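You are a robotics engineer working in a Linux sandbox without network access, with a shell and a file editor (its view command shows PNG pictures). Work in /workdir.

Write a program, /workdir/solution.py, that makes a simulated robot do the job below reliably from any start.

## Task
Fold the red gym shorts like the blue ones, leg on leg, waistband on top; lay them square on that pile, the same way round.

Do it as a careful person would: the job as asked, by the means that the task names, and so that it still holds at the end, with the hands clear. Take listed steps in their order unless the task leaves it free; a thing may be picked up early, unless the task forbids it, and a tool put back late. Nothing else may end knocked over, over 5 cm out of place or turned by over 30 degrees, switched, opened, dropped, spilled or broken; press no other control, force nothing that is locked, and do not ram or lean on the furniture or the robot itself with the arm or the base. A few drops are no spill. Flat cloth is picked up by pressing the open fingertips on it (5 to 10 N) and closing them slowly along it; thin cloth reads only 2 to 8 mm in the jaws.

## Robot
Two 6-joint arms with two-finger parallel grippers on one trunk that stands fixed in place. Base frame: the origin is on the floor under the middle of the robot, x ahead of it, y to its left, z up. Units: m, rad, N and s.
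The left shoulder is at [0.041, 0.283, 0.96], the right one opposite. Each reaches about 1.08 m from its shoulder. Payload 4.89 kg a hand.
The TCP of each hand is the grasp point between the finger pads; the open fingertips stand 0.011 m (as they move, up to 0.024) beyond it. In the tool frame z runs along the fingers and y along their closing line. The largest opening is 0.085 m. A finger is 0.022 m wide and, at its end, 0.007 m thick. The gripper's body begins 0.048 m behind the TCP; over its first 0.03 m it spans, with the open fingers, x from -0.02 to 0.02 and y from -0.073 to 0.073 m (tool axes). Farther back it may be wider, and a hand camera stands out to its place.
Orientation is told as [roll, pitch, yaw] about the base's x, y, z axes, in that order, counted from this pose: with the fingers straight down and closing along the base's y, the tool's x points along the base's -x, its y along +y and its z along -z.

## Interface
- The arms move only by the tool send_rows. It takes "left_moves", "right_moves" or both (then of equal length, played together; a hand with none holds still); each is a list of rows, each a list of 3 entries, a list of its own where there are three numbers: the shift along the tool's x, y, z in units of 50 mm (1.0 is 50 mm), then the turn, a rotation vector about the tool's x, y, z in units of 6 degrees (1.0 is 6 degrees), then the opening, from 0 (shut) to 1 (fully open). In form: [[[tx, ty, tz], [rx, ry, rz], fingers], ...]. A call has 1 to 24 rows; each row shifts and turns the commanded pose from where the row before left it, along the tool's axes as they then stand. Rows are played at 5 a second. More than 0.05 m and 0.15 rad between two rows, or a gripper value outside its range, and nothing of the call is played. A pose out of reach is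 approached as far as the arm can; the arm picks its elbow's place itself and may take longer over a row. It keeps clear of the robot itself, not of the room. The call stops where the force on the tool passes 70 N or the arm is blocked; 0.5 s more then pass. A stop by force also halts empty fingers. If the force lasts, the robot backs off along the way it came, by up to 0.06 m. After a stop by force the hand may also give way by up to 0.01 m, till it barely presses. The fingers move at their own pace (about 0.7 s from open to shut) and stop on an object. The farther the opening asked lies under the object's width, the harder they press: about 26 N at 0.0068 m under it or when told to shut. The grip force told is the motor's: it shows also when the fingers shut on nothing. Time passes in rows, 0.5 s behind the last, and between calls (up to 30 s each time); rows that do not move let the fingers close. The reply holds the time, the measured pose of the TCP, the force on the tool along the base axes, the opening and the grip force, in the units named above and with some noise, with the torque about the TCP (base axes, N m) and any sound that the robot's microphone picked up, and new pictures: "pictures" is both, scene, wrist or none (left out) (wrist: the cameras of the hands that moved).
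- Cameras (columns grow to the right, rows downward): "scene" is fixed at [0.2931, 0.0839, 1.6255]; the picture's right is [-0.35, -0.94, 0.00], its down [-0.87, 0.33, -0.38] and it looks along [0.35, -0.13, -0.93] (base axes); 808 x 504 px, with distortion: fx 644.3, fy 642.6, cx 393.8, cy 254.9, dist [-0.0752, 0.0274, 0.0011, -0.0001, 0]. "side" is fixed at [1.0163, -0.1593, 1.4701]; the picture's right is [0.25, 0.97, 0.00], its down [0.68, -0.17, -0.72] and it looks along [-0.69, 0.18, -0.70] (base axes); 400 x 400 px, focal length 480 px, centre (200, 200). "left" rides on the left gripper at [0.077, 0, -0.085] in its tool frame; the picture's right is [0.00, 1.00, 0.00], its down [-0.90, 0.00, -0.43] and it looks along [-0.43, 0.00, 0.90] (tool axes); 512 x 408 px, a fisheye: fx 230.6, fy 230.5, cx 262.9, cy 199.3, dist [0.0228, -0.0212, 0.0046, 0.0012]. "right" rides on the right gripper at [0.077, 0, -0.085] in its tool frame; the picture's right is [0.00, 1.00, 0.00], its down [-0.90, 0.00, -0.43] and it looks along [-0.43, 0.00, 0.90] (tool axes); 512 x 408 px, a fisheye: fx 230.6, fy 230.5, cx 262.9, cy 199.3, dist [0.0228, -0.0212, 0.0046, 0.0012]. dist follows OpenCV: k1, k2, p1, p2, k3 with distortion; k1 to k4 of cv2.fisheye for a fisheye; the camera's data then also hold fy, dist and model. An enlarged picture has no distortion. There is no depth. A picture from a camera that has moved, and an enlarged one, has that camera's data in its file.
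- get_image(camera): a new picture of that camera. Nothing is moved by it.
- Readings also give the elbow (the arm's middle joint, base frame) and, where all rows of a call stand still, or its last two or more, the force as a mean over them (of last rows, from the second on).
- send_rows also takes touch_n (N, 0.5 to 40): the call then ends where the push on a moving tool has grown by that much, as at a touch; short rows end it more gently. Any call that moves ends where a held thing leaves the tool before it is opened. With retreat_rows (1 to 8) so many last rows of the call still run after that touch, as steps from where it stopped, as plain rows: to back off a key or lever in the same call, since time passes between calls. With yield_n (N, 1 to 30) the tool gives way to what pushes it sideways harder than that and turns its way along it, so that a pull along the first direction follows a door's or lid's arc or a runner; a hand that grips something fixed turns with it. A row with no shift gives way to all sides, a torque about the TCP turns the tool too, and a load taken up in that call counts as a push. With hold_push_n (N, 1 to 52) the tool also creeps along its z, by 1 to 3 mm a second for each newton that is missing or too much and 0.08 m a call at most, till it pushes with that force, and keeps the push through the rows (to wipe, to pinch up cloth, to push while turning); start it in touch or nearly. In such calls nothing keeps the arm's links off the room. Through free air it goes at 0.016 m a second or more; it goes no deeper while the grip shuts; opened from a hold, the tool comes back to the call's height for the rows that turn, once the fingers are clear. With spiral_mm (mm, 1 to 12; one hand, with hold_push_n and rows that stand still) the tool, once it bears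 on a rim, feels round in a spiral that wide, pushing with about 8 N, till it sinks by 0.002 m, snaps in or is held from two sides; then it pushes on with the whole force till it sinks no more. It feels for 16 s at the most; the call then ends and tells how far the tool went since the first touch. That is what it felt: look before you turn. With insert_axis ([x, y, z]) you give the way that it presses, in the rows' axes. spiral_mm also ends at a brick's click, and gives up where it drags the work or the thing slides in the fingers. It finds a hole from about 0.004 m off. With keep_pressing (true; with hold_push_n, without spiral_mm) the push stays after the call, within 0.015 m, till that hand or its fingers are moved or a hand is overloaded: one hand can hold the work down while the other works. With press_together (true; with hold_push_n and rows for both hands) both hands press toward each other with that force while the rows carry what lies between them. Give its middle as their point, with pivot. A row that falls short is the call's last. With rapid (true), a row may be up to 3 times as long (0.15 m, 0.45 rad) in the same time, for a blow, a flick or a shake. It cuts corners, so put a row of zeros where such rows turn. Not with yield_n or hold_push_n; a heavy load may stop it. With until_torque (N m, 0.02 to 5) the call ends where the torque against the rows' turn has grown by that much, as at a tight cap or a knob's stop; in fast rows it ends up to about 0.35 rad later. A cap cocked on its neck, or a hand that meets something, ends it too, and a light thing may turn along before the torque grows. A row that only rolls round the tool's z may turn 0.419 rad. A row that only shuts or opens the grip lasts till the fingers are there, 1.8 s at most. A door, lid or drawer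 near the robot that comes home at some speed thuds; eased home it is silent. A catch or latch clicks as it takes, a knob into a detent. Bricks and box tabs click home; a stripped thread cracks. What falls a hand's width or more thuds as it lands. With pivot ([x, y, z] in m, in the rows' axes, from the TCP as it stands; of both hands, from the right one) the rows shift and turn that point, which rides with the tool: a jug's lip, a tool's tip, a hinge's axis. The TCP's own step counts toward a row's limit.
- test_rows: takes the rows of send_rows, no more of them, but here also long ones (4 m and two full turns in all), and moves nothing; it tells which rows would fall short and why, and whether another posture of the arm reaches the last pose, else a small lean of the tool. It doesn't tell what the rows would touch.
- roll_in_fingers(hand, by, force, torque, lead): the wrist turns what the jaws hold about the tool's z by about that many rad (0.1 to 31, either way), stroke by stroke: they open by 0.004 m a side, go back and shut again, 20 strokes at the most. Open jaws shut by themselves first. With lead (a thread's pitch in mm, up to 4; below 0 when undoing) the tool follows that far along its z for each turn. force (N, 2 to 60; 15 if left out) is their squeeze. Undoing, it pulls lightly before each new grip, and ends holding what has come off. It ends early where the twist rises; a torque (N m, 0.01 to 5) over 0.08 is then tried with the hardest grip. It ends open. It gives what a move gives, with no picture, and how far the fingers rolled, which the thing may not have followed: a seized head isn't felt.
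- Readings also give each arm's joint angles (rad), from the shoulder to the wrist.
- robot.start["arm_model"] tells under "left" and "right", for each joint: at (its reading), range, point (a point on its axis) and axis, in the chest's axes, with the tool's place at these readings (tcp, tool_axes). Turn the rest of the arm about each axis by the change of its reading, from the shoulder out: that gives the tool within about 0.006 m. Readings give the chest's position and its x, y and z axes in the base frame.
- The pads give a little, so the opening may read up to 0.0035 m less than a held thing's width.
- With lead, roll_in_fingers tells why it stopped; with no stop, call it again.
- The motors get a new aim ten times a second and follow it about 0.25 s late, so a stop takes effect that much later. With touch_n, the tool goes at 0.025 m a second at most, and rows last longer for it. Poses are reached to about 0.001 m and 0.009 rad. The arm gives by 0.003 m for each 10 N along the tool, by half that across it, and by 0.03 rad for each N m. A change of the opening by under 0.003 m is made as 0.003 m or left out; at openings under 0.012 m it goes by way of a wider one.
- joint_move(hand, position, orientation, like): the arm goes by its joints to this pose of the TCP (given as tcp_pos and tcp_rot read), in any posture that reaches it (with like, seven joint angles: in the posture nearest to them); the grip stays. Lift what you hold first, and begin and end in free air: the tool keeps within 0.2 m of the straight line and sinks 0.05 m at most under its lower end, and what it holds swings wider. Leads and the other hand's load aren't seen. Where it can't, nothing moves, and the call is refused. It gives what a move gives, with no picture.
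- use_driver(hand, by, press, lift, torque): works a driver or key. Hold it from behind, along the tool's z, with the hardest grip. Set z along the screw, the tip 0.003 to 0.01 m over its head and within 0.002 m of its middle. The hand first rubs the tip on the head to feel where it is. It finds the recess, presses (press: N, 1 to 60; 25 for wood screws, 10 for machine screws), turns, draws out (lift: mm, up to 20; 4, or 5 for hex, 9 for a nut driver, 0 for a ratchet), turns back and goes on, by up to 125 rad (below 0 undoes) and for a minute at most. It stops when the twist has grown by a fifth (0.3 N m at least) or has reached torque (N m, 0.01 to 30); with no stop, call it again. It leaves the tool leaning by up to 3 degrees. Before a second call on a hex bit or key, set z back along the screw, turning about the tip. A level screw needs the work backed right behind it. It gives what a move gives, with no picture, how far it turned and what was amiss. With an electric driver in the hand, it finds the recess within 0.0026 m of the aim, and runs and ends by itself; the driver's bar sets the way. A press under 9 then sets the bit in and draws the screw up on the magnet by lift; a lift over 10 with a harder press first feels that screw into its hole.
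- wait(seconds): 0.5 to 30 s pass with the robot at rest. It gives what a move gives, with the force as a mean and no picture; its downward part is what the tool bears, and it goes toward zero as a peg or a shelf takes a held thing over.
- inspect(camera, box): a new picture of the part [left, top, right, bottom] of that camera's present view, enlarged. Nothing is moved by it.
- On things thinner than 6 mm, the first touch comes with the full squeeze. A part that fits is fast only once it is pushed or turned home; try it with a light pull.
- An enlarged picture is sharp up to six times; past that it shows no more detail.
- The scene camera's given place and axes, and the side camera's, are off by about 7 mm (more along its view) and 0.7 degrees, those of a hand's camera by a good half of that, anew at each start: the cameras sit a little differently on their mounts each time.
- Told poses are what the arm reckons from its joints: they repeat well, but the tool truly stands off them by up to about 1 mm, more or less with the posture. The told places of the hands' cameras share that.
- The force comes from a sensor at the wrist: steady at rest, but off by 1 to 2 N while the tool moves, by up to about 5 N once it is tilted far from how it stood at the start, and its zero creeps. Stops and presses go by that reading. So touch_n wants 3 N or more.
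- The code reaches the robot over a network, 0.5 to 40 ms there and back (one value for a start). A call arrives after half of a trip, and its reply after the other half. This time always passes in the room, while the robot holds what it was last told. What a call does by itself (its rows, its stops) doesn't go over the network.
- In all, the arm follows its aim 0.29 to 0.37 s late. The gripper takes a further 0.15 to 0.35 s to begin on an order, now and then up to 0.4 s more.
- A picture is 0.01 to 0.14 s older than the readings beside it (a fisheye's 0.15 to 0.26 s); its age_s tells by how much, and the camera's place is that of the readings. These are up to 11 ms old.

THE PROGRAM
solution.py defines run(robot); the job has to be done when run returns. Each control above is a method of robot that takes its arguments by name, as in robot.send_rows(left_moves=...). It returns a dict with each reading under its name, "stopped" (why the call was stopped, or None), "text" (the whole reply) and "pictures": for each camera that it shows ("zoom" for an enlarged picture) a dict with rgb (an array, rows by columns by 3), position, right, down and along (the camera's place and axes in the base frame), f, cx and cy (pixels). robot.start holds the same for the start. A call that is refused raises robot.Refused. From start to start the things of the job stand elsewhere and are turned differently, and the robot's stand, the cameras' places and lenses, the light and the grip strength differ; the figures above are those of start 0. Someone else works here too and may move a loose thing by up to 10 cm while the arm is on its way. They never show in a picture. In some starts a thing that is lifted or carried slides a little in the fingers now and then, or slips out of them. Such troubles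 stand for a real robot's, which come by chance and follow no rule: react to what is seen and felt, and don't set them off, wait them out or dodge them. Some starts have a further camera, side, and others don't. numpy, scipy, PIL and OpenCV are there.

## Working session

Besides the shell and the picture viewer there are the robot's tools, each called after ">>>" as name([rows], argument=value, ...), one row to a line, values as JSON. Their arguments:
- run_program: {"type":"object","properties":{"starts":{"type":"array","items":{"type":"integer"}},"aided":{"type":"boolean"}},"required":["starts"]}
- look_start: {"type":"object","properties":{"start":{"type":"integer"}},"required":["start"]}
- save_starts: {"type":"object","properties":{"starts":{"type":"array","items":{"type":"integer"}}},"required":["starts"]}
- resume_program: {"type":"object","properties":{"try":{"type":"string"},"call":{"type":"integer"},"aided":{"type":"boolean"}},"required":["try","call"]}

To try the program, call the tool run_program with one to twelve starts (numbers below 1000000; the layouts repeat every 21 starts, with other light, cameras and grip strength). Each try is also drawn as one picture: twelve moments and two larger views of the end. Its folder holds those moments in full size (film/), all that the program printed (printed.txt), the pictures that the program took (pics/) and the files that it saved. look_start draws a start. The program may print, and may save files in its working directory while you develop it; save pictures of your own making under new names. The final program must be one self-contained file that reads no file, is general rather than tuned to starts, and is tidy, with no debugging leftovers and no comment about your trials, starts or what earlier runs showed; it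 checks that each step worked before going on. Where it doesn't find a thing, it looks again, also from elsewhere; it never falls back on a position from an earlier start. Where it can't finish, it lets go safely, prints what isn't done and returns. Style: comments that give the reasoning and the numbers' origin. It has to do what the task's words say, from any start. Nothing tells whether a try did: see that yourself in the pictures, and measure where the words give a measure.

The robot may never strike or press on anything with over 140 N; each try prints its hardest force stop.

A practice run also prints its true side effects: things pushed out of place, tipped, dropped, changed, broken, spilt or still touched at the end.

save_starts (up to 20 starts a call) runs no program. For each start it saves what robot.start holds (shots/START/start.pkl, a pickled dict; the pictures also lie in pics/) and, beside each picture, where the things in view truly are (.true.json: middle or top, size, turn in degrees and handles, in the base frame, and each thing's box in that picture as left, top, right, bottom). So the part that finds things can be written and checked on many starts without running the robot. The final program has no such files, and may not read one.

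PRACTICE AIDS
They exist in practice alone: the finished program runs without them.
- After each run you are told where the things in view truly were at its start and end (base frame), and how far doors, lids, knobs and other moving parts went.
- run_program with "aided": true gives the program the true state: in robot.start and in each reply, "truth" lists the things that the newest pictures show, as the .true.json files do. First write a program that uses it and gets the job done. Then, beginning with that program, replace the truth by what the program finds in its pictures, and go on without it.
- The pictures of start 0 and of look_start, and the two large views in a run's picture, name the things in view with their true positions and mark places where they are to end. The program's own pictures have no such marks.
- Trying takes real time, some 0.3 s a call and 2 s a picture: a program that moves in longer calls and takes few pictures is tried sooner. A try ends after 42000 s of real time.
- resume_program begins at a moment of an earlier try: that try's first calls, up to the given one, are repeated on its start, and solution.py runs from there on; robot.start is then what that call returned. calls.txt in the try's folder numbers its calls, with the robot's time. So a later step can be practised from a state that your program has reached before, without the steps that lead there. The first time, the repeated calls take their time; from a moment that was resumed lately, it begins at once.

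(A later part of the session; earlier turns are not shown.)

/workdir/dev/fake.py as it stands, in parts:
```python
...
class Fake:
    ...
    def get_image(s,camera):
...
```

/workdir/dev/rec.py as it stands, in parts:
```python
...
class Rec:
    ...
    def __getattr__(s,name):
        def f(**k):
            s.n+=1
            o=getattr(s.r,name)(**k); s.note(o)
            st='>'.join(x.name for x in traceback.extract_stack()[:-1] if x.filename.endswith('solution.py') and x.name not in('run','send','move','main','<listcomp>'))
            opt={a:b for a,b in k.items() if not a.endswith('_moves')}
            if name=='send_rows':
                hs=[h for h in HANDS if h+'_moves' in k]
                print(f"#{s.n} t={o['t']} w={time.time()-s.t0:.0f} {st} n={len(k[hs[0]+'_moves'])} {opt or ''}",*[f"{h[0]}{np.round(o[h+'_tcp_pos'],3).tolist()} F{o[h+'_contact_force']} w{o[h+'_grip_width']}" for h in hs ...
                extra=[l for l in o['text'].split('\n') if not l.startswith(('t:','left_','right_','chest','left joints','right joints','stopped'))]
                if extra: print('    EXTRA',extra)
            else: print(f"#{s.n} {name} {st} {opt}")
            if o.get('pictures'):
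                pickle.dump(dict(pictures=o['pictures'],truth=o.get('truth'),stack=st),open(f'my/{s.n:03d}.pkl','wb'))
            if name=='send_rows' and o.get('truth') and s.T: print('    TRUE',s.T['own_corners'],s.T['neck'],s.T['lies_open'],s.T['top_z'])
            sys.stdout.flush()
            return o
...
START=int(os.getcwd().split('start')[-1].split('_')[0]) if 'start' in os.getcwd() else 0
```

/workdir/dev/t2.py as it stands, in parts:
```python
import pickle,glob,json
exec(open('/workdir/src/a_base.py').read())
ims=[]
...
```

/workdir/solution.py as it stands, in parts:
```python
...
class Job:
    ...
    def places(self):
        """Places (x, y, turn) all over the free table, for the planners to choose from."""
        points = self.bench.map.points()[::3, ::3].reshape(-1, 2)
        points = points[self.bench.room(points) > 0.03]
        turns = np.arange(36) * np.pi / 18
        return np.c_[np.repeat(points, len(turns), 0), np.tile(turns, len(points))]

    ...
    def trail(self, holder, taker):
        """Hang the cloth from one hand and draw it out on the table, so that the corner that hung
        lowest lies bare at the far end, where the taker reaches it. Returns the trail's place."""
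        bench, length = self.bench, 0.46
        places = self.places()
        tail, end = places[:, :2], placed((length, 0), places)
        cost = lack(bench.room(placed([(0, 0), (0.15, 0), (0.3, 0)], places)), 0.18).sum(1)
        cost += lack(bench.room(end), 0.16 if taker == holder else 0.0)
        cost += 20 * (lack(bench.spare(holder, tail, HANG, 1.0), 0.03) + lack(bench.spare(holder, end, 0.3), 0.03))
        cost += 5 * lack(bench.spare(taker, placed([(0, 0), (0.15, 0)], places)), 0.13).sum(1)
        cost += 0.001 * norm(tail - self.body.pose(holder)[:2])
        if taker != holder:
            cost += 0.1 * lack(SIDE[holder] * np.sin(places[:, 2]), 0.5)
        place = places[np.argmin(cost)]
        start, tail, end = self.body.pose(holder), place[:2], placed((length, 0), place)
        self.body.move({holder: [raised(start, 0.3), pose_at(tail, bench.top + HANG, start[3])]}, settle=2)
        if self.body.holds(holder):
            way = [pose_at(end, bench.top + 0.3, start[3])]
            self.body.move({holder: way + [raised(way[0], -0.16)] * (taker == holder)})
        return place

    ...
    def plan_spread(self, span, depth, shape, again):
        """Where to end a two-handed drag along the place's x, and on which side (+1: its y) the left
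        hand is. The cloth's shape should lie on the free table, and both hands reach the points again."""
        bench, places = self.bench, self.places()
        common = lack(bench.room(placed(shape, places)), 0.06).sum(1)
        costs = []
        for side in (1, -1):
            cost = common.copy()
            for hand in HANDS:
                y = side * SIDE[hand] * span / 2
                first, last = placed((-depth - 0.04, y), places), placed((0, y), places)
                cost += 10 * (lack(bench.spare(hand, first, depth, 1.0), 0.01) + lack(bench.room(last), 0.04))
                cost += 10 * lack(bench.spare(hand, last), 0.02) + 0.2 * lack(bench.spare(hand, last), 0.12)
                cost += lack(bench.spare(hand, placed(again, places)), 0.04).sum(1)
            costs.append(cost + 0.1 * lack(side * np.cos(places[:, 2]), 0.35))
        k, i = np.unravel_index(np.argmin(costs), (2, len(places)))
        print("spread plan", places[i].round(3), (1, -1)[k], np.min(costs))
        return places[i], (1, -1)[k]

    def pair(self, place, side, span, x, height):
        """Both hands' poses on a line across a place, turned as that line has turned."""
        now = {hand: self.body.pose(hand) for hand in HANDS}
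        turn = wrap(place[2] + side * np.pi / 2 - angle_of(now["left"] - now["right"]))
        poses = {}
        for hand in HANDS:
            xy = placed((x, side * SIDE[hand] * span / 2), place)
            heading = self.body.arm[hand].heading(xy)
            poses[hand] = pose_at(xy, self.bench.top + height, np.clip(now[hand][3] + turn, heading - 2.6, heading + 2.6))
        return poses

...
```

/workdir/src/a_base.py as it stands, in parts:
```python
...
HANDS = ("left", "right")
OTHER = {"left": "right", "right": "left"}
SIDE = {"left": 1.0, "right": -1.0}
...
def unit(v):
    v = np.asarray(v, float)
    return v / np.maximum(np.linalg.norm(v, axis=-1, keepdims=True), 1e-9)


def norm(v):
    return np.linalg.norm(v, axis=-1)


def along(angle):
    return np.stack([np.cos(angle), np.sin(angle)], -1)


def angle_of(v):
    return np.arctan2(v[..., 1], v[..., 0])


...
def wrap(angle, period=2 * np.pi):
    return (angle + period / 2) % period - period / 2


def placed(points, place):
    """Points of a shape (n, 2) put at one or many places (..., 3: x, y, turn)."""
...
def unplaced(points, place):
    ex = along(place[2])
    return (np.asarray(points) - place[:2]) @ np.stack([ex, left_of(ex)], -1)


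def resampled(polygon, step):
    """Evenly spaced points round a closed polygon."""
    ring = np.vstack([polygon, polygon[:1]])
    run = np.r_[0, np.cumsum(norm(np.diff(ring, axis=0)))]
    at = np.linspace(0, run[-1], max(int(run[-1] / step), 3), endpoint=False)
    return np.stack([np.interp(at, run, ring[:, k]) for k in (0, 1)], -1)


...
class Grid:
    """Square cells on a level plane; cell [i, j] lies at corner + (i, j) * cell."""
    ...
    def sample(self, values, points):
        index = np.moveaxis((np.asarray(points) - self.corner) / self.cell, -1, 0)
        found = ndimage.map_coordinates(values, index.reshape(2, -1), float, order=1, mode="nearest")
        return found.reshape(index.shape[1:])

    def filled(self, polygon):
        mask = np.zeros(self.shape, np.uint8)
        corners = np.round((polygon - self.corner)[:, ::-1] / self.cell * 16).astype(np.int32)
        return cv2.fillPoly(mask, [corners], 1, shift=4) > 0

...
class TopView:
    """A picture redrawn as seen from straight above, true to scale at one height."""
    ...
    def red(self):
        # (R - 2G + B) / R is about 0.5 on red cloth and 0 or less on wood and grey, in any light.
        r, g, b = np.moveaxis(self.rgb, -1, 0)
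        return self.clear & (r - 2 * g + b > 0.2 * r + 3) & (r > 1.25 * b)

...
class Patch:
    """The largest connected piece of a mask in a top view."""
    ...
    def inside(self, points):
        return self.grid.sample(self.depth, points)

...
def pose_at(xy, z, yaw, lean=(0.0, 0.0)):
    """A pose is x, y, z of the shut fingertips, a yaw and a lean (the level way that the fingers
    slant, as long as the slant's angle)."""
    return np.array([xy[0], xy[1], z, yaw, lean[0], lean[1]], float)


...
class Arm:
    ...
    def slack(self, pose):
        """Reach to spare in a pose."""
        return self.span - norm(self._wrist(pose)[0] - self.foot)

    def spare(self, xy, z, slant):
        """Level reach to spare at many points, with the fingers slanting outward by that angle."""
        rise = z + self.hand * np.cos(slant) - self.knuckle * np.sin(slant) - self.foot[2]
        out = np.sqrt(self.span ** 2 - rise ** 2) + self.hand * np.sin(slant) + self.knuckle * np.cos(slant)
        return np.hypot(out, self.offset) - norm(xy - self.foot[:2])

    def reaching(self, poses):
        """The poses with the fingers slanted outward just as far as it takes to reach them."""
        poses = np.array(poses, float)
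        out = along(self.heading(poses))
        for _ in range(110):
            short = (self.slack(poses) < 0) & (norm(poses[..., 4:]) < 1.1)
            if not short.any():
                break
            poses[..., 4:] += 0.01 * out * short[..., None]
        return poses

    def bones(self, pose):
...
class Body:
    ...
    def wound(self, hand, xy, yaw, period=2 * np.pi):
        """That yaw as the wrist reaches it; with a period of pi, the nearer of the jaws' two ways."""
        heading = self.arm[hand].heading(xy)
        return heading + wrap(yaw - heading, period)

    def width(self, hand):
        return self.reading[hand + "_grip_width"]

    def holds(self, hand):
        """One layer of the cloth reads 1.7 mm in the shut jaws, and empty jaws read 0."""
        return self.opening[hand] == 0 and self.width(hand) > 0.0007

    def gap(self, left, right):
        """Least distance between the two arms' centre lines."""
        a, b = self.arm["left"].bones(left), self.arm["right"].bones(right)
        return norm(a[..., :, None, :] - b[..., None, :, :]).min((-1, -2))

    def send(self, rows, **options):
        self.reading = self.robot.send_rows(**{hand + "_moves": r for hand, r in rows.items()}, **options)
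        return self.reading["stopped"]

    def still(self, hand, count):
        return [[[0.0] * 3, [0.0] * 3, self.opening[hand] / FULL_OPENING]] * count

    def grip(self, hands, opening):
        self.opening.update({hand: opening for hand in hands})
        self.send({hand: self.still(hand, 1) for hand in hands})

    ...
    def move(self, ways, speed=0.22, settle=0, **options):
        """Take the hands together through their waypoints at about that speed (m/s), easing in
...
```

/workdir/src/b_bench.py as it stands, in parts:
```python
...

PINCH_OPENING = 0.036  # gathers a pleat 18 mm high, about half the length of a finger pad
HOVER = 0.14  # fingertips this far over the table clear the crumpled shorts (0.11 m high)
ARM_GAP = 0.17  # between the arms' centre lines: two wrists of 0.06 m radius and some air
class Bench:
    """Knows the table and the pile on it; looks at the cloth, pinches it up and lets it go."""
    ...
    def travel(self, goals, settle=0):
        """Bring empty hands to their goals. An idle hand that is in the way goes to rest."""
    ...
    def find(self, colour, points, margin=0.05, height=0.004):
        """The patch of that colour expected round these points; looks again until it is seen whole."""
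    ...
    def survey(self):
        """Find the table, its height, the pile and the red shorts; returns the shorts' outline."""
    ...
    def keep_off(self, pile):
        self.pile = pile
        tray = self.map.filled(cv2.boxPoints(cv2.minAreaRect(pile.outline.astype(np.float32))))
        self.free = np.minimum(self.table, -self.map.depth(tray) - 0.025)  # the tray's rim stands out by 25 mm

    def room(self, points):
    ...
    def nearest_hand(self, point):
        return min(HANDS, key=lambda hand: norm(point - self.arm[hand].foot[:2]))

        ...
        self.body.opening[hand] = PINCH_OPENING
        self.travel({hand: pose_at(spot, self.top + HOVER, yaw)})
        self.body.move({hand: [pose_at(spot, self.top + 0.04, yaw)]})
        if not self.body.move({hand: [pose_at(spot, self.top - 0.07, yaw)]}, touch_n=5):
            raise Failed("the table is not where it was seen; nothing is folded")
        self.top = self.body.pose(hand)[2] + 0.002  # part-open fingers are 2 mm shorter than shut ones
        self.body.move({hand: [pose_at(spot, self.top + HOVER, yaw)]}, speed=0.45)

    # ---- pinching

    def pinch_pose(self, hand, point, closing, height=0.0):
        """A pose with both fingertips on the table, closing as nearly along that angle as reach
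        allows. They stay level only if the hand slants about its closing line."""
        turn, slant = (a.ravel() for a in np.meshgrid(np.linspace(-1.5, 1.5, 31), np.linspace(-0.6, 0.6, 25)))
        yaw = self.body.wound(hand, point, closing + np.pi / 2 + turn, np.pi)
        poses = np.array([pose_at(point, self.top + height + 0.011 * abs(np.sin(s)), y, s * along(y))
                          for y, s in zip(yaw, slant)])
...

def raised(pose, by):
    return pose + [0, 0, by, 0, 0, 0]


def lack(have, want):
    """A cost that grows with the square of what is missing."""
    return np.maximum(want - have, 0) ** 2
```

View /workdir/pics/a.png

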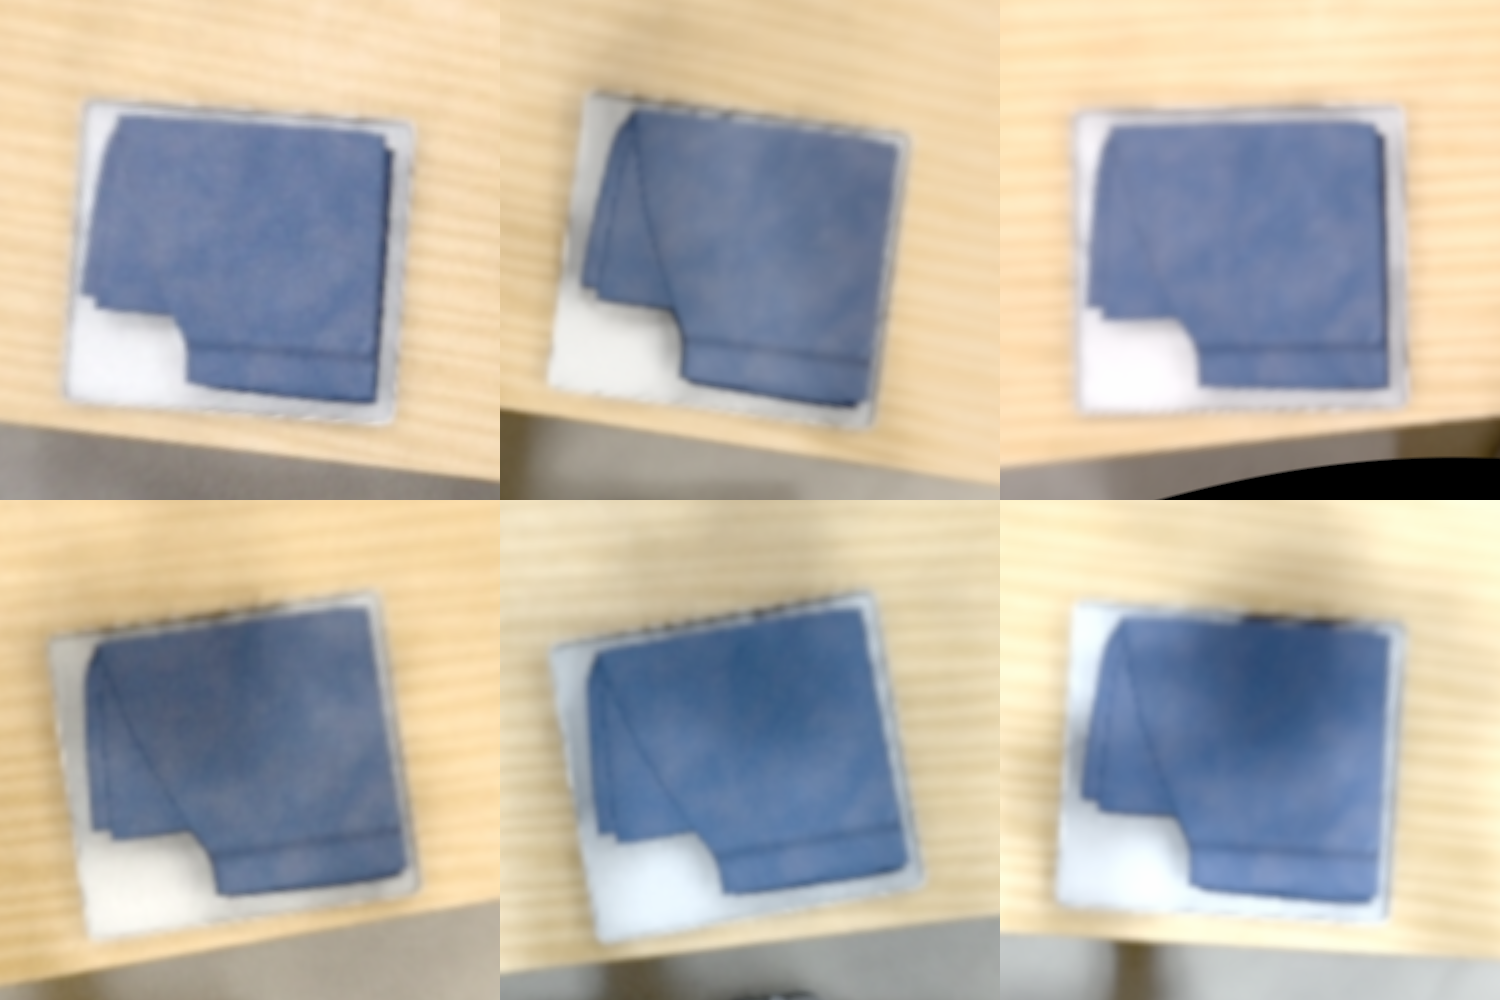

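```bash
cd /workdir && grep -h "hold_push" runs/008_start*/log.txt | sed 's/.*w=[0-9]* //' | awk '{print $1, $NF}' | sort | uniq -c | sort -k2,2 -k3,3 | awk '{printf "%s %s %s; ", $1,$2,$3}'; echo; grep -v TRUE runs/008_start7/log.txt | sed -n '21,23p' | cut -c1-200
python - <<'E'
import re
p='/workdir/src/b_bench.py'
s=open(p).read()
a=s.index('    # ---- pinching')
b=s.index('def raised(')
s=s[:a]+'''    def duet(self, left, right, height=0.0, slant=0.45):
        """Room for both hands over these points at once: reach to spare and air between the arms."""
        spots = {"left": left, "right": right}
        rest = np.broadcast_to([self.top + height, 0, 0, 0], left.shape[:-1] + (4,))
        poses = {hand: self.arm[hand].reaching(np.concatenate([spots[hand], rest], -1)) for hand in HANDS}
        reach = [self.spare(hand, spots[hand], height, slant) for hand in HANDS]
        return np.minimum.reduce(reach + [self.body.gap(**poses) - ARM_GAP])

    def share(self, one, other):
        """Which hands take two points, and with how much room."""
        rooms = self.duet(np.array([one, other]), np.array([other, one]), slant=0.6)
        return (HANDS, HANDS[::-1])[np.argmax(rooms)], rooms.max()

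    # ---- pinching

    def pinch_pose(self, hand, point, closing, height=0.0):
        """A pose with both fingertips on the table, closing as nearly along that angle as reach
        allows. They stay level only if the hand slants about its closing line."""
        turn, slant = (a.reshape(-1, 1) for a in np.meshgrid(np.linspace(-1.5, 1.5, 31), np.linspace(-0.6, 0.6, 25)))
        yaw = self.body.wound(hand, point, closing + np.pi / 2 + turn, np.pi)
        z = self.top + height + 0.011 * np.abs(np.sin(slant))  # a slanted finger stands on its edge
        poses = np.hstack([np.tile(point, (len(z), 1)), z, yaw, slant * along(yaw[:, 0])])
        short = np.maximum(0.004 - self.arm[hand].slack(poses), 0)
        return poses[np.argmin(np.abs(turn[:, 0]) + np.abs(slant[:, 0]) + 200 * short)]

    def pinch(self, poses, opening=PINCH_OPENING, force=7):
        """Press the open fingertips on the cloth and shut them. A hand that got less than a full
        layer lets go again. Tells whether all hold it."""
        body = self.body
        body.opening.update({hand: opening for hand in poses})
        if not self.travel({hand: raised(pose, HOVER) for hand, pose in poses.items()}):
            return False
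        by_tray = [hand for hand, pose in poses.items() if self.room(pose[:2]) < 0.02]
        down = {hand: [raised(pose, 0.06 if hand in by_tray else 0.008)] for hand, pose in poses.items()}
        if not body.move(down, speed=0.18):
            for hand in by_tray:
                body.move({hand: [poses[hand]]}, touch_n=4)
            rows = {hand: body.still(hand, 4) for hand in poses}
            body.opening.update({hand: 0.0 for hand in poses})
            body.send({hand: rows[hand] + body.still(hand, 1) for hand in poses}, hold_push_n=force)
        missed = [hand for hand in poses if not body.holds(hand) or body.width(hand) < 0.0013]
        if missed:
            self.let_go(missed)
        return not missed

    def let_go(self, hands, opening=PINCH_OPENING):
        self.body.grip(hands, opening)
        poses = {hand: self.body.pose(hand) for hand in hands}
        self.body.move({hand: [raised(pose, max(self.top + HOVER - pose[2], 0.03))] for hand, pose in poses.items()})


'''+s[b:]
s=s.replace("PINCH_OPENING = 0.036  # gathers a pleat 18 mm high","PINCH_OPENING = 0.04  # gathers a pleat 20 mm high")
s=s.replace('''        self.free = np.minimum(self.table, -self.map.depth(tray) - 0.025)  # the tray's rim stands out by 25 mm
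''','''        self.off_tray = -self.map.depth(tray) - 0.025  # the tray's rim stands out by 25 mm
        self.free = np.minimum(self.table, self.off_tray)
''')
open(p,'w').write(s)
p='/workdir/src/a_base.py'
s=open(p).read()
s=s.replace('''        for _ in range(110):
            short = (self.slack(poses) < 0) & (norm(poses[..., 4:]) < 1.1)
            if not short.any():
                break
            poses[..., 4:] += 0.01 * out * short[..., None]
        return poses
''','''        short = np.ones(len(poses), bool)
        while short.any():
            short[short] = (self.slack(poses[short]) < 0) & (norm(poses[short, 4:]) < 1.1)
            poses[short, 4:] += 0.01 * out[short]
        return poses
''')
open(p,'w').write(s)
E
cat > src/b2_pattern.py <<'E'


# ---------------------------------------------------------------- the shorts' cut

# In the shorts' own frame the middle of the waist is the origin and the legs run along -x.
WAIST, HEM, LENGTH, RISE = 0.18, 0.295, 0.455, 0.278  # half widths; lengths to the hems and to the crotch
FLAP = 0.265  # from the waist to the cross fold
HALF = np.array([(0, 0), (0, WAIST), (-0.04, 0.185), (-0.15, 0.235), (-FLAP, 0.265), (-LENGTH, HEM),
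                 (-LENGTH, 0.055), (-RISE, 0)])
OPEN = np.vstack([HALF, HALF[-2:0:-1] * [1, -1]])
FOLDED = np.array([(-FLAP, 0), (-FLAP, 0.265), (-LENGTH, HEM), (-LENGTH, 0.2), (0.04 - 2 * FLAP, 0.185),
                   (-2 * FLAP, WAIST), (-2 * FLAP, 0)])


class Fit:
    """A shape laid over a patch as well as it goes: its place and how far the outlines differ."""

    def __init__(self, patch, shape, guess=None):
        self.patch, self.shape = patch, shape
        grid = Grid((-0.25, 0), 0.6, 0.003)
        mask = grid.filled(shape)
        depth, rim, seen = grid.depth(mask), resampled(shape, 0.012), patch.outline[::3]

        def gaps(place):
            return np.r_[patch.inside(placed(rim, place)), grid.sample(depth, unplaced(seen, place))]

        guesses = [guess]
        if guess is None:
            middle = grid.points()[mask].mean(0)
            guesses = [np.r_[patch.middle - placed(middle, (0, 0, turn)), turn] for turn in np.arange(24) * np.pi / 12]
            guesses = sorted(guesses, key=lambda place: np.abs(gaps(place)).mean())[:6]
        best = min((least_squares(gaps, place, loss="soft_l1", f_scale=0.004, x_scale=(1, 1, 4), max_nfev=25)
                    for place in guesses), key=lambda result: result.cost)
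        self.place, self.mean, self.worst = best.x, np.abs(best.fun).mean(), np.abs(best.fun).max()

    def at(self, points):
        return placed(points, self.place)

    def way(self, direction):
        return placed(unit(direction), (0, 0, self.place[2]))

    def corner(self, point, outward):
        """The patch's own corner near that corner of the shape."""
        outline = self.patch.outline
        distance = norm(outline - self.at(point))
        near = outline[distance < distance.min() + 0.05]
        return near[np.argmax(near @ self.way(outward))]

    def edge(self, point, outward):
        """Where the patch's own edge crosses the line through that point of the shape."""
        line = self.at(point) + np.arange(-0.06, 0.06, 0.001)[:, None] * self.way(outward)
        return line[np.argmin(np.abs(self.patch.inside(line)))]
E
cat > src/c_open.py <<'E'


# ---------------------------------------------------------------- opening the shorts out

HANG = 0.72  # the longest way through the cloth, corner to corner


class Slipped(Exception):
    """A pinch missed or the cloth left the fingers: look again and go on from what is seen."""


class Job:
    def __init__(self, robot):
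        self.bench = Bench(robot)
        self.body = self.bench.body
        self.cloth = None
        self.under = 1  # the side (sign of y) of the leg that stays on the table
        self.goal = None

    def look(self, points, margin=0.05):
        self.cloth = self.bench.find(TopView.red, points, margin)
        return self.cloth

    def look_at_pile(self):
        pile = self.bench.find(TopView.blue, self.bench.pile.outline, 0.04, 0.034)
        fits = {under: Fit(pile, FOLDED * [1, under]) for under in (1, -1)}
        self.under = min(fits, key=lambda under: fits[under].mean)
        self.goal = fits[self.under]
        self.bench.keep_off(pile)

    def places(self, step=3, turns=36):
        """Places (x, y, turn) all over the free table, for the planners to choose from."""
        points = self.bench.map.points()[::step, ::step].reshape(-1, 2)
        points = points[self.bench.room(points) > 0.02]
        turns = np.arange(turns) * 2 * np.pi / turns
        return np.c_[np.repeat(points, len(turns), 0), np.tile(turns, len(points))]

    def carry(self, *stops, **options):
        """Move the hands that hold the cloth through these stops, and make sure they still hold it."""
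        self.body.move({hand: [stop[hand] for stop in stops] for hand in stops[0]}, **options)
        if not all(self.body.holds(hand) for hand in stops[0]):
            raise Slipped

    def pinch_corners(self, corners, closing=None):
        """Pinch a corner with each of these hands; a hand that misses tries wider and farther in."""
        for opening, turn in ((PINCH_OPENING, 0.0), (0.06, 0.0), (0.06, np.pi / 2)):
            poses = {}
            for hand, corner in corners.items():
                if not self.body.holds(hand):
                    inward = self.cloth.inward(corner)
                    way = angle_of(inward) if closing is None else closing
                    poses[hand] = self.bench.pinch_pose(hand, corner + (opening / 2 + 0.014) * inward, way + turn)
            if self.bench.pinch(poses, opening):
                return
        raise Slipped

    def loose_corners(self, hand):
        """The cloth's corners that lie on the table within that hand's reach, sharpest first."""
        corners = np.array([point for point, _ in self.cloth.corners(widest=3.1)])
        bench = self.bench
        corners = corners[(bench.map.sample(bench.table, corners) > 0.02) & (bench.spare(hand, corners) > -0.02)]
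        if not len(corners):
            raise Slipped
        return corners

    def trail(self, holder, taker):
        """Hang the cloth from one hand and draw it out on the table, so that the corner that hung
        lowest lies bare at the far end; the taker pinches that corner."""
        bench, length = self.bench, 0.46
        places = self.places()
        tail, end = places[:, :2], placed((length, 0), places)
        cost = lack(bench.room(placed([(0, 0), (0.15, 0), (0.3, 0)], places)), 0.18).sum(1)
        cost += lack(bench.room(end), 0.16 if taker == holder else 0.08)
        cost += 20 * (lack(bench.spare(holder, tail, HANG, 1.0), 0.03) + lack(bench.spare(holder, end, 0.3), 0.03))
        cost += 5 * lack(bench.spare(taker, placed([(0, 0), (0.15, 0)], places)), 0.13).sum(1)
        cost += 0.001 * norm(tail - self.body.pose(holder)[:2])
        if taker != holder:
            cost += 0.1 * lack(SIDE[holder] * np.sin(places[:, 2]), 0.5)
        place = places[np.argmin(cost)]
        start, tail, end = self.body.pose(holder), place[:2], placed((length, 0), place)
        self.carry({holder: raised(start, 0.3)}, {holder: pose_at(tail, bench.top + HANG, start[3])}, settle=2)
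        heights = (0.3, HOVER) if taker == holder else (0.3,)
        self.carry(*({holder: pose_at(end, bench.top + height, start[3])} for height in heights))
        if taker == holder:
            bench.let_go([holder])
        view = bench.view(placed([(0, 0), (0.2, 0)], place), 0.14)
        self.cloth = Patch(view, view.red())
        if self.cloth.area < 0.005:
            raise Slipped
        corners = self.loose_corners(taker)
        self.pinch_corners({taker: corners[np.argmin(unplaced(corners, place)[:, 0])]})

    def plan_spread(self, span, shape, next_room):
        """Where to end a two-handed drag along the place's x, and on which side (+1: its y) the left
        hand is. The cloth's shape must lie on the free table and leave room for the next steps."""
        bench, places = self.bench, self.places(2, 72)
        common = 4 * lack(bench.room(placed(shape, places)).min(1), 0.05)
        keep = np.argsort(common + lack(bench.spare("left", places[:, :2]), -0.1)
                          + lack(bench.spare("right", places[:, :2]), -0.1))[:12000]
        places, common = places[keep], common[keep]
        hanging = placed([(-LENGTH - DRAG, y) for y in (-0.25, 0, 0.25)], places)
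        common += 4 * lack(bench.map.sample(bench.off_tray, hanging).min(1), 0.0)
        common += sum(lack(room, 0.07) + 4 * lack(room, 0.01) for room in next_room(places))
        costs = []
        for side in (1, -1):
            cost = common.copy()
            for x, height, slant in ((-LENGTH - DRAG, LENGTH, 1.0), (0, 0, 0.6)):
                room = bench.duet(*(placed((x, y * side * span / 2), places) for y in (1, -1)), height, slant)
                cost += lack(room, 0.04) + 10 * lack(room, 0.01)
            costs.append(cost + lack(side * np.cos(places[:, 2]), -0.2))
        k, i = np.unravel_index(np.argmin(costs), (2, len(places)))
        print("spread plan", places[i].round(3), (1, -1)[k], np.min(costs).round(4), "room", bench.room(placed(shape, places[i])).min().round(3), np.round([r[0] for r in next_room(places[i:i+1])], 3))  # DEV
        return places[i], (1, -1)[k]

    def pair(self, place, side, span, x, height):
        """Both hands' poses on a line across a place, turned as that line has turned."""
        now = {hand: self.body.pose(hand) for hand in HANDS}
        turn = wrap(place[2] + (side - 1) * np.pi / 2) - wrap(angle_of(now["left"] - now["right"]) - np.pi / 2)
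        poses = {}
        for hand in HANDS:
            xy = placed((x, side * SIDE[hand] * span / 2), place)
            heading = self.body.arm[hand].heading(xy)
            poses[hand] = pose_at(xy, self.bench.top + height, np.clip(now[hand][3] + turn, heading - 2.8, heading + 2.8))
        return poses

    def swing(self, first, last):
        """Stops between two pairs of poses that turn the line between the hands without slackening it."""
        lines = [pair["left"][:2] - pair["right"][:2] for pair in (first, last)]
        turns = [wrap(angle_of(line) - np.pi / 2) + np.pi / 2 for line in lines]
        for share in np.linspace(0, 1, 7):
            stop = {hand: first[hand] + share * (last[hand] - first[hand]) for hand in HANDS}
            middle = (stop["left"][:2] + stop["right"][:2]) / 2
            half = np.interp(share, (0, 1), norm(np.array(lines))) / 2 * along(np.interp(share, (0, 1), turns))
            yield {hand: np.r_[middle + SIDE[hand] * half, stop[hand][2:]] for hand in HANDS}

    def span(self):
        return norm(self.body.pose("left")[:3] - self.body.pose("right")[:3])

    def spread(self, shape, next_room, widen=None):
        """Hang the cloth between both hands and draw it onto the table from its lower edge on."""
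        span = self.span()
        place, side = self.plan_spread(widen or span, shape, next_room)
        now = {hand: self.body.pose(hand) for hand in HANDS}
        up = {hand: pose_at(pose, self.bench.top + 0.4, pose[3]) for hand, pose in now.items()}
        self.carry(*self.swing(up, self.pair(place, side, span, -LENGTH - DRAG, LENGTH + 0.03)), settle=2)
        if widen:
            self.carry(self.pair(place, side, widen, -LENGTH - DRAG, LENGTH + 0.03), touch_n=4)
            span = self.span() - 0.01
        way = ((0.06 - LENGTH, LENGTH - 0.09), (-0.07, 0.04), (-0.025, 0.012))
        self.carry(*(self.pair(place, side, span, x, height) for x, height in way), speed=0.2)
        self.bench.let_go(HANDS)
        self.look(placed(shape, place))
        return place

    def spread_by_hems(self):
        hand = self.bench.nearest_hand(self.cloth.middle)
        self.pinch_corners({hand: self.loose_corners(hand)[0]})
        self.trail(hand, hand)
        self.trail(hand, OTHER[hand])

        def waist_room(places):
            one, other = (placed((0.03 - LENGTH, y), places) for y in (WAIST, -WAIST))
            return [np.maximum(self.bench.duet(one, other), self.bench.duet(other, one)) - 0.03]

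        shape = resampled(np.array([(0, 0.3), (0, -0.3), (-LENGTH, -0.2), (-LENGTH, 0.2)]), 0.1)
        return self.spread(shape, waist_room, widen=0.58)

    def spread_by_waist(self, corners, closing=None):
        hands, room = self.bench.share(*corners)
        print("share", hands, room)  # DEV
        if room < -0.01:
            raise Slipped
        self.pinch_corners(dict(zip(hands, corners)), closing)
        shape = np.vstack([OPEN, resampled(OPEN, 0.12), FOLDED[-2:] * [1, self.under] + [0.03, 0]])
        return self.spread(shape, self.folding_room)

    def folding_room(self, places):
        """Room for the hands in each later step, if the shorts are spread at these places."""
        bench = self.bench
        one_way, other_way = [], []
        for side in (1, -1):
            waist, hem = placed((-0.025, side * (WAIST - 0.025)), places), placed((0.025 - LENGTH, side * (HEM - 0.025)), places)
            one_way.append(bench.duet(waist, hem))
            other_way.append(bench.duet(hem, waist))
        band = placed([(0, self.under * WAIST / 2), (-2 * FLAP, self.under * WAIST / 2)], places)
        handle = (-FLAP, self.under * 0.13)
        return [np.maximum(np.minimum(*one_way), np.minimum(*other_way)),
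                np.maximum(*(bench.spare(hand, band, slant=0.2).min(1) for hand in HANDS)),
                bench.spare(bench.nearest_hand(self.goal.at(handle)), placed(handle, places), slant=0.2)]

    # ---- folding

    def turn_over(self, targets, rise, height):
        """Carry what the hands hold over to the targets, on half ellipses."""
        starts = {hand: self.body.pose(hand) for hand in targets}
        stops = []
        for angle in np.linspace(0, np.pi, 13)[1:]:
            share = (1 - np.cos(angle)) / 2
            stops.append({})
            for hand, start in starts.items():
                end = pose_at(targets[hand], self.bench.top + height, start[3])
                lift = rise * norm(end[:2] - start[:2]) / 2 * np.sin(angle)
                stops[-1][hand] = raised(start + share * (end - start), lift)
        self.carry(*stops, speed=0.2)
        self.bench.let_go(list(targets))

    def fold_legs(self, fit, closing=None, height=0.015, rise=0.8):
        ends = [((0, WAIST), (1, 1)), ((-LENGTH, HEM), (-1, 1))]
        moving, staying = ([fit.corner(np.multiply(point, (1, side)), np.multiply(out, (1, side))) for point, out in ends]
                           for side in (-self.under, self.under))
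        hands, room = self.bench.share(*moving)
        print("share", hands, room, self.bench.share(*staying))  # DEV
        self.pinch_corners(dict(zip(hands, moving)), closing)
        targets = {}
        for hand, corner, twin in zip(hands, moving, staying):
            inset = unplaced(self.body.pose(hand)[:2], np.r_[corner, fit.place[2]])
            targets[hand] = placed(inset * [1, -1] - [0, 0.015 * self.under], np.r_[twin, fit.place[2]])
        self.turn_over(targets, rise, height)
        self.look(fit.at(HALF * [1, self.under]))


DRAG = 0.06
E
cat > dev/e5.py <<'E'

def T(robot): return np.array(robot.T['own_corners'])
def edge_pinch(j,hand,edge,inward,opening,outside,tilt,force,layers,along_edge=False):
    b=j.bench
    p=edge+(0.02 if along_edge else opening/2-outside)*inward
    pose=b.pinch_pose(hand,p,angle_of(inward)+along_edge*np.pi/2,layers*0.0017-0.002-(0.004 if opening>0.065 else 0))
    pose[4:]+=tilt*inward
    ok=b.pinch({hand:pose},opening,force)
    return ok
TESTS=[dict(opening=.04,outside=-.008,tilt=0,force=7),dict(opening=.07,outside=-.008,tilt=0,force=10),
       dict(opening=.05,outside=.006,tilt=0,force=7),dict(opening=.05,outside=.006,tilt=.09,force=7),
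       dict(opening=.07,outside=.006,tilt=.15,force=10),dict(opening=.06,outside=0,tilt=0,force=5,along_edge=True),
       dict(opening=.07,outside=.006,tilt=.06,force=18),dict(opening=.06,outside=-.008,tilt=0,force=20)]
def main(robot):
    j=Job(robot);b=j.bench;body=j.body
    idx=ORDER.index(START) if START in ORDER else 0
    o=b.survey();j.look_at_pile();print('pile',j.under,j.goal.place,j.goal.mean,j.goal.worst);j.look(o)
    spreads=0;fit=None
    for attempt in range(6):
        try:
            C=T(robot)[2:,:2];d=j.cloth.inside(C);print('RES waist',d.round(3),norm(C[0]-C[1]).round(3),robot.T['lies_open'])
            fit=Fit(j.cloth,OPEN);print('RES fit',fit.place.round(3),round(fit.mean,4),round(fit.worst,4))
            if fit.worst<0.025 or (spreads>=2 and fit.worst<0.06) or spreads>=3: break
            if attempt and d.max()<0.02 and norm(C[0]-C[1])>0.22 or (FAKE and attempt):
                v=(idx+spreads)%3;print('RES spread variant',v);spreads+=1
                if FAKE: C=np.array([fit.at((0,.18)),fit.at((0,-.18))]);j.cloth.inward=lambda p:unit(j.cloth.middle-p)
                j.spread_by_waist(C,[None,angle_of(C[0]-C[1]),angle_of(C[0]-C[1])+np.pi/2][v])
            else: j.spread_by_hems()
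        except Slipped:
            print('RES slipped');b.let_go(HANDS);j.look(j.cloth.outline,0.2)
    if not FAKE and fit.worst>0.08: return
    v=idx%3;h=(0.012,0.035)[idx//3%2];print('RES fold1 variant',v,h)
    j.fold_legs(fit,[None,fit.place[2],fit.place[2]+np.pi/2][v],h)
    u=j.under
    def tests(shape,point,out,ks,layers,fit):
        for n,k in enumerate(ks):
            fit=Fit(j.cloth,shape*[1,u],fit.place);print('RES fit',fit.place.round(3),round(fit.mean,4),round(fit.worst,4))
            e=fit.edge(point,out);inward=-fit.way(out)
            hand=b.nearest_hand(j.goal.at(point)) if layers==4 else max(HANDS,key=lambda h:b.spare(h,fit.at([(0,.09),(-.53,.09)])).min())
            ok=edge_pinch(j,hand,e,inward,layers=layers,**TESTS[k]);w=body.width(hand)
            if ok:
                p=body.pose(hand);body.move({hand:[raised(p,0.06)]},speed=0.15)
                print('RES test',layers,k,'w',w,body.width(hand),'z',T(robot)[:,2],robot.T['neck'][2])
                robot.get_image(camera=hand)
                if n>=len(ks)-2 and (w>0.004 or (layers==2 and T(robot)[2:,2].min()>b.top+0.008)) or n==len(ks)-1: return hand,fit,e,p
                body.move({hand:[p]},speed=0.15);b.let_go([hand],TESTS[k]['opening'])
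            else: print('RES test',layers,k,'missed')
            j.look(j.cloth.outline)
        return None,fit,e,None
    hand,fit,e,p=tests(HALF,(0,u*WAIST/2),(1,0),[idx%8,(idx+3)%8,3,4],2,fit)
    if hand is None: return
    j.turn_over({hand:e-(2*FLAP-0.04)*fit.way((1,0))},0.7,0.02)
    j.look(fit.at(FOLDED*[1,u]))
    hand,fit,e,p=tests(FOLDED,(-FLAP,u*0.13),(1,0),[(idx+1)%8,3+idx%2,6],4,fit)
    if hand is None: return
    own=unplaced(p[:2],fit.place);end=j.goal.at(own);fw=j.goal.way((1,0));yaw=p[3]+wrap(j.goal.place[2]-fit.place[2])
    yaw=body.wound(hand,end,yaw);z=b.top+0.036
    b.travel({OTHER[hand]:b.rest(OTHER[hand])})
    j.carry({hand:pose_at(p[:2]-0.1*fit.way((1,0)),z+0.3,p[3])},{hand:pose_at(end-0.3*fw,z+0.3,yaw)},settle=2)
    j.carry({hand:pose_at(end-0.27*fw,z+0.22,yaw)},{hand:pose_at(end-0.05*fw,z+0.04,yaw)},{hand:pose_at(end,z+0.015,yaw)},speed=0.15)
    b.let_go([hand],0.06)
    j.cloth=b.find(TopView.red,j.goal.at(FOLDED),0.05,0.042)
    fit=Fit(j.cloth,FOLDED*[1,u],j.goal.place);print('RES final',fit.place-j.goal.place,fit.mean,fit.worst)
ORDER=[0,3,4,6,8,10,12,13,15,16,18,19]
FAKE='fk' in os.getcwd()
E
sed -i "s/ F{o\[h+'_contact_force'\]} w/ F{o[h+'_contact_force']} M{o.get(h+'_moment')} w/" dev/rec.py
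cat > build.sh <<'E'
#!/bin/sh
cat src/a_base.py src/b_bench.py src/b2_pattern.py src/c_open.py dev/rec.py dev/$1.py > solution.py
E
chmod +x build.sh; ./build.sh e5; python dev/fake.py 0 5 2>&1 | cut -c1-200
```

```text
1 pinch w0.002; 1 pinch w0.0036; 1 pinch w0.004; 1 pinch w0.0048; 1 pinch w0.0051; 1 pinch w0.0053; 1 pinch w0.0056; 1 pinch_corner>pinch w0.0036; 1 pinch_corner>pinch w0.0043; 1 pinch_corner>pinch w0.0052; 1 pinch_corner>pinch w0.0053; 1 pinch_corner>pinch w0.0064; 1 pinch_corner>pinch w0.0072; 1 pinch_corner>pinch w0.0075; 2 pinch_corner>pinch w0.0076; 2 pinch_corner>pinch w0.0077; 1 pinch_corner>pinch w0.0105; 3 take_tail>pinch_corner>pinch w0.0; 1 take_tail>pinch_corner>pinch w0.0008; 1 take_tail>pinch_corner>pinch w0.0011; 2 take_tail>pinch_corner>pinch w0.002; 1 take_tail>pinch_corner>pinch w0.0022; 1 take_tail>pinch_corner>pinch w0.0023; 2 take_tail>pinch_corner>pinch w0.0024; 2 take_tail>pinch_corner>pinch w0.0029; 1 take_tail>pinch_corner>pinch w0.0032; 1 take_tail>pinch_corner>pinch w0.0036; 2 take_tail>pinch_corner>pinch w0.0043; 1 take_tail>pinch_corner>pinch w0.0044; 1 take_tail>pinch_corner>pinch w0.0052; 1 take_tail>pinch_corner>pinch w0.0064; 1 take_tail>pinch_corner>pinch w0.007; 1 take_tail>pinch_corner>pinch w0.0079; 
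#20 t=38.4 w=416 take_tail>pinch_corner>pinch n=6  l[0.637, 0.099, 0.783] F[0.9, 0.0, 2.0] w0.0358 
#21 t=44.9 w=586 take_tail>pinch_corner>pinch n=5 {'hold_push_n': 7} l[0.638, 0.098, 0.78] F[1.5, -0.1, 6.6] w0.007 
#22 t=47.0 w=636 trail n=21  l[0.638, 0.099, 1.052] F[1.0, 0.9, -0.2] w0.0 STOP stopped in row 8 (left hand): the held thing left the tool; the commanded pose is now the measured one
== 0 13.5
pile 1 [1.2015611  0.08151739 5.60607652] 0.004044648402053602 0.02076921511097311
RES waist [-0.001 -0.008] 0.131 0.18
RES fit [1.029 0.072 5.881] 0.1034 0.2935
spread plan [ 0.95  -0.096  5.934] 1 0.0007 room 0.038 [0.129]
RES waist [-0.002 -0.009] 0.131 0.18
RES fit [0.969 0.229 6.336] 0.1122 0.3188
RES spread variant 0
share ('left', 'right') 0.01831748707689118
spread plan [0.886 0.16  0.785] 1 0.0069 room 0.028 [0.027 0.118 0.277]
RES waist [-0.001 -0.008] 0.131 0.18
RES fit [ 0.787 -0.242 -0.875] 0.1136 0.2953
RES spread variant 1
share ('left', 'right') 0.025626981005359095
spread plan [0.886 0.16  0.785] 1 0.0068 room 0.028 [0.027 0.118 0.277]
RES waist [-0.001 -0.008] 0.131 0.18
RES fit [ 0.793 -0.237 -0.851] 0.1136 0.292
RES spread variant 2
share ('left', 'right') 0.026915737688149255
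spread plan [0.886 0.16  0.785] 1 0.0068 room 0.028 [0.027 0.118 0.277]
RES waist [-0.001 -0.008] 0.131 0.18
RES fit [ 0.787 -0.242 -0.873] 0.1136 0.2948
RES fold1 variant 0 0.012
share ('right', 'left') -0.030681853782839552 (('right', 'left'), np.float64(-0.027912573524303347))
WARN slack 0.012 gap 0.090
WARN slack 0.189 gap 0.103
WARN slack 0.213 gap 0.103
WARN slack 0.069 gap 0.087
WARN slack 0.069 gap 0.087
WARN slack 0.046 gap 0.087
WARN slack 0.002 gap 0.103
RES fit [ 0.681 -0.197 -0.965] 0.0599 0.1392
RES test 2 0 w 0.003 0.003 z [0.751 0.751 0.756 0.752] 0.751
RES fit [ 0.681 -0.197 -0.966] 0.0601 0.1388
RES test 2 3 w 0.003 0.003 z [0.751 0.751 0.756 0.752] 0.751
RES fit [ 0.676 -0.192 -0.976] 0.06 0.1366
RES test 2 3 w 0.003 0.003 z [0.751 0.751 0.756 0.752] 0.751
RES fit [ 0.672 -0.198 -1.002] 0.0602 0.1385
WARN slack 0.160 gap 0.126
WARN slack 0.165 gap 0.131
WARN slack 0.187 gap 0.144
WARN slack 0.178 gap 0.134
RES test 2 4 w 0.003 0.003 z [0.751 0.751 0.756 0.752] 0.751
WARN slack 0.084 gap 0.059
WARN slack 0.062 gap 0.138
WARN slack 0.102 gap 0.147
RES fit [ 0.858 -0.26  -0.706] 0.0253 0.0783
WARN slack 0.137 gap 0.088
WARN slack 0.142 gap 0.054
WARN slack 0.164 gap 0.056
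WARN slack 0.155 gap 0.055
RES test 4 1 w 0.003 0.003 z [0.751 0.751 0.756 0.752] 0.751
WARN slack 0.157 gap 0.054
WARN slack 0.164 gap 0.056
WARN slack 0.138 gap 0.054
WARN slack 0.088 gap 0.092
RES fit [ 0.865 -0.257 -0.687] 0.0253 0.0768
WARN slack 0.087 gap 0.092
WARN slack 0.091 gap 0.049
WARN slack 0.113 gap 0.049
WARN slack 0.104 gap 0.052
RES test 4 3 w 0.003 0.003 z [0.751 0.751 0.756 0.752] 0.751
WARN slack 0.107 gap 0.049
WARN slack 0.113 gap 0.049
WARN slack 0.088 gap 0.054
WARN slack 0.087 gap 0.097
RES fit [ 0.866 -0.257 -0.686] 0.0253 0.0764
WARN slack 0.090 gap 0.090
WARN slack 0.110 gap 0.050
WARN slack 0.132 gap 0.050
WARN slack 0.123 gap 0.055
RES test 4 6 w 0.003 0.003 z [0.751 0.751 0.756 0.752] 0.751
WARN slack 0.093 gap 0.045
RES final [-0.76398967 -0.35359688  5.10682199] 0.034135462752338745 0.09940188633940726
#158 t=263.1 w=13 find>view>travel n=12 
== 5 5.0
pile 1 [ 1.03205335 -0.12529893  6.16623399] 0.0027377423030905306 0.017644851208194638
RES waist [-0.003 -0.004] 0.13 0.19
RES fit [ 0.164 -0.545  3.568] 0.1022 0.277
spread plan [ 0.982 -0.384  0.175] 1 0.0006 room 0.038 [0.097]
RES waist [-0.002 -0.004] 0.13 0.19
RES fit [ 0.272 -0.786  4.335] 0.0841 0.2295
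RES spread variant 0
share ('right', 'left') -0.22575023112319176
RES slipped
RES waist [-0.003 -0.003] 0.13 0.19
RES fit [ 0.315 -0.772  4.301] 0.1143 0.304
RES spread variant 1
share ('right', 'left') -0.17978427531344415
RES slipped
RES waist [-0.002 -0.003] 0.13 0.19
RES fit [ 0.296 -0.761  4.235] 0.1142 0.3125
RES spread variant 2
share ('right', 'left') -0.1938826274090816
RES slipped
RES waist [-0.003 -0.003] 0.13 0.19
RES fit [ 0.311 -0.77   4.287] 0.1143 0.3051
RES fold1 variant 0 0.012
share ('right', 'left') -0.03981874310555111 (('right', 'left'), np.float64(-0.046026720037763535))
WARN slack 0.002 gap 0.106
WARN slack 0.003 gap 0.106
WARN slack 0.005 gap 0.106
WARN slack 0.000 gap 0.108
RES fit [ 0.44  -0.79   4.877] 0.0597 0.1459
RES test 2 0 w 0.003 0.003 z [0.751 0.752 0.756 0.752] 0.751
WARN slack 0.267 gap 0.095
RES fit [ 0.482 -0.784  5.031] 0.0598 0.1592
WARN slack 0.279 gap 0.103
RES test 2 3 w 0.003 0.003 z [0.751 0.752 0.756 0.752] 0.751
WARN slack 0.267 gap 0.095
RES fit [ 0.481 -0.784  5.031] 0.0598 0.1601
WARN slack 0.279 gap 0.103
RES test 2 3 w 0.003 0.003 z [0.751 0.752 0.756 0.752] 0.751
WARN slack 0.267 gap 0.095
RES fit [ 0.48  -0.797  5.015] 0.0598 0.146
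WARN slack 0.279 gap 0.103
RES test 2 4 w 0.003 0.003 z [0.751 0.752 0.756 0.752] 0.751
WARN slack 0.326 gap 0.051
WARN slack 0.539 gap 0.077
WARN slack 0.484 gap 0.077
WARN slack 0.035 gap 0.066
RES fit [ 0.926 -0.59   6.481] 0.0253 0.0897
RES test 4 1 w 0.003 0.003 z [0.751 0.752 0.756 0.752] 0.751
WARN slack 0.268 gap 0.112
RES fit [ 0.927 -0.588  6.489] 0.0255 0.089
WARN slack 0.000 gap 0.091
WARN slack -0.010 gap 0.104
WARN slack -0.010 gap 0.214
WARN slack -0.008 gap 0.159
RES test 4 3 w 0.003 0.003 z [0.751 0.752 0.756 0.752] 0.751
WARN slack -0.010 gap 0.171
WARN slack -0.010 gap 0.214
WARN slack -0.007 gap 0.109
WARN slack 0.267 gap 0.109
RES fit [ 0.926 -0.59   6.484] 0.0255 0.0895
WARN slack 0.001 gap 0.092
WARN slack -0.008 gap 0.103
WARN slack -0.008 gap 0.218
RES test 4 6 w 0.003 0.003 z [0.751 0.752 0.756 0.752] 0.751
WARN slack 0.000 gap 0.130
RES final [-0.1267981  -0.45006159  6.52088743] 0.029585373348305816 0.10464921977702608
#139 t=195.3 w=5 find>view>travel n=10 {
```

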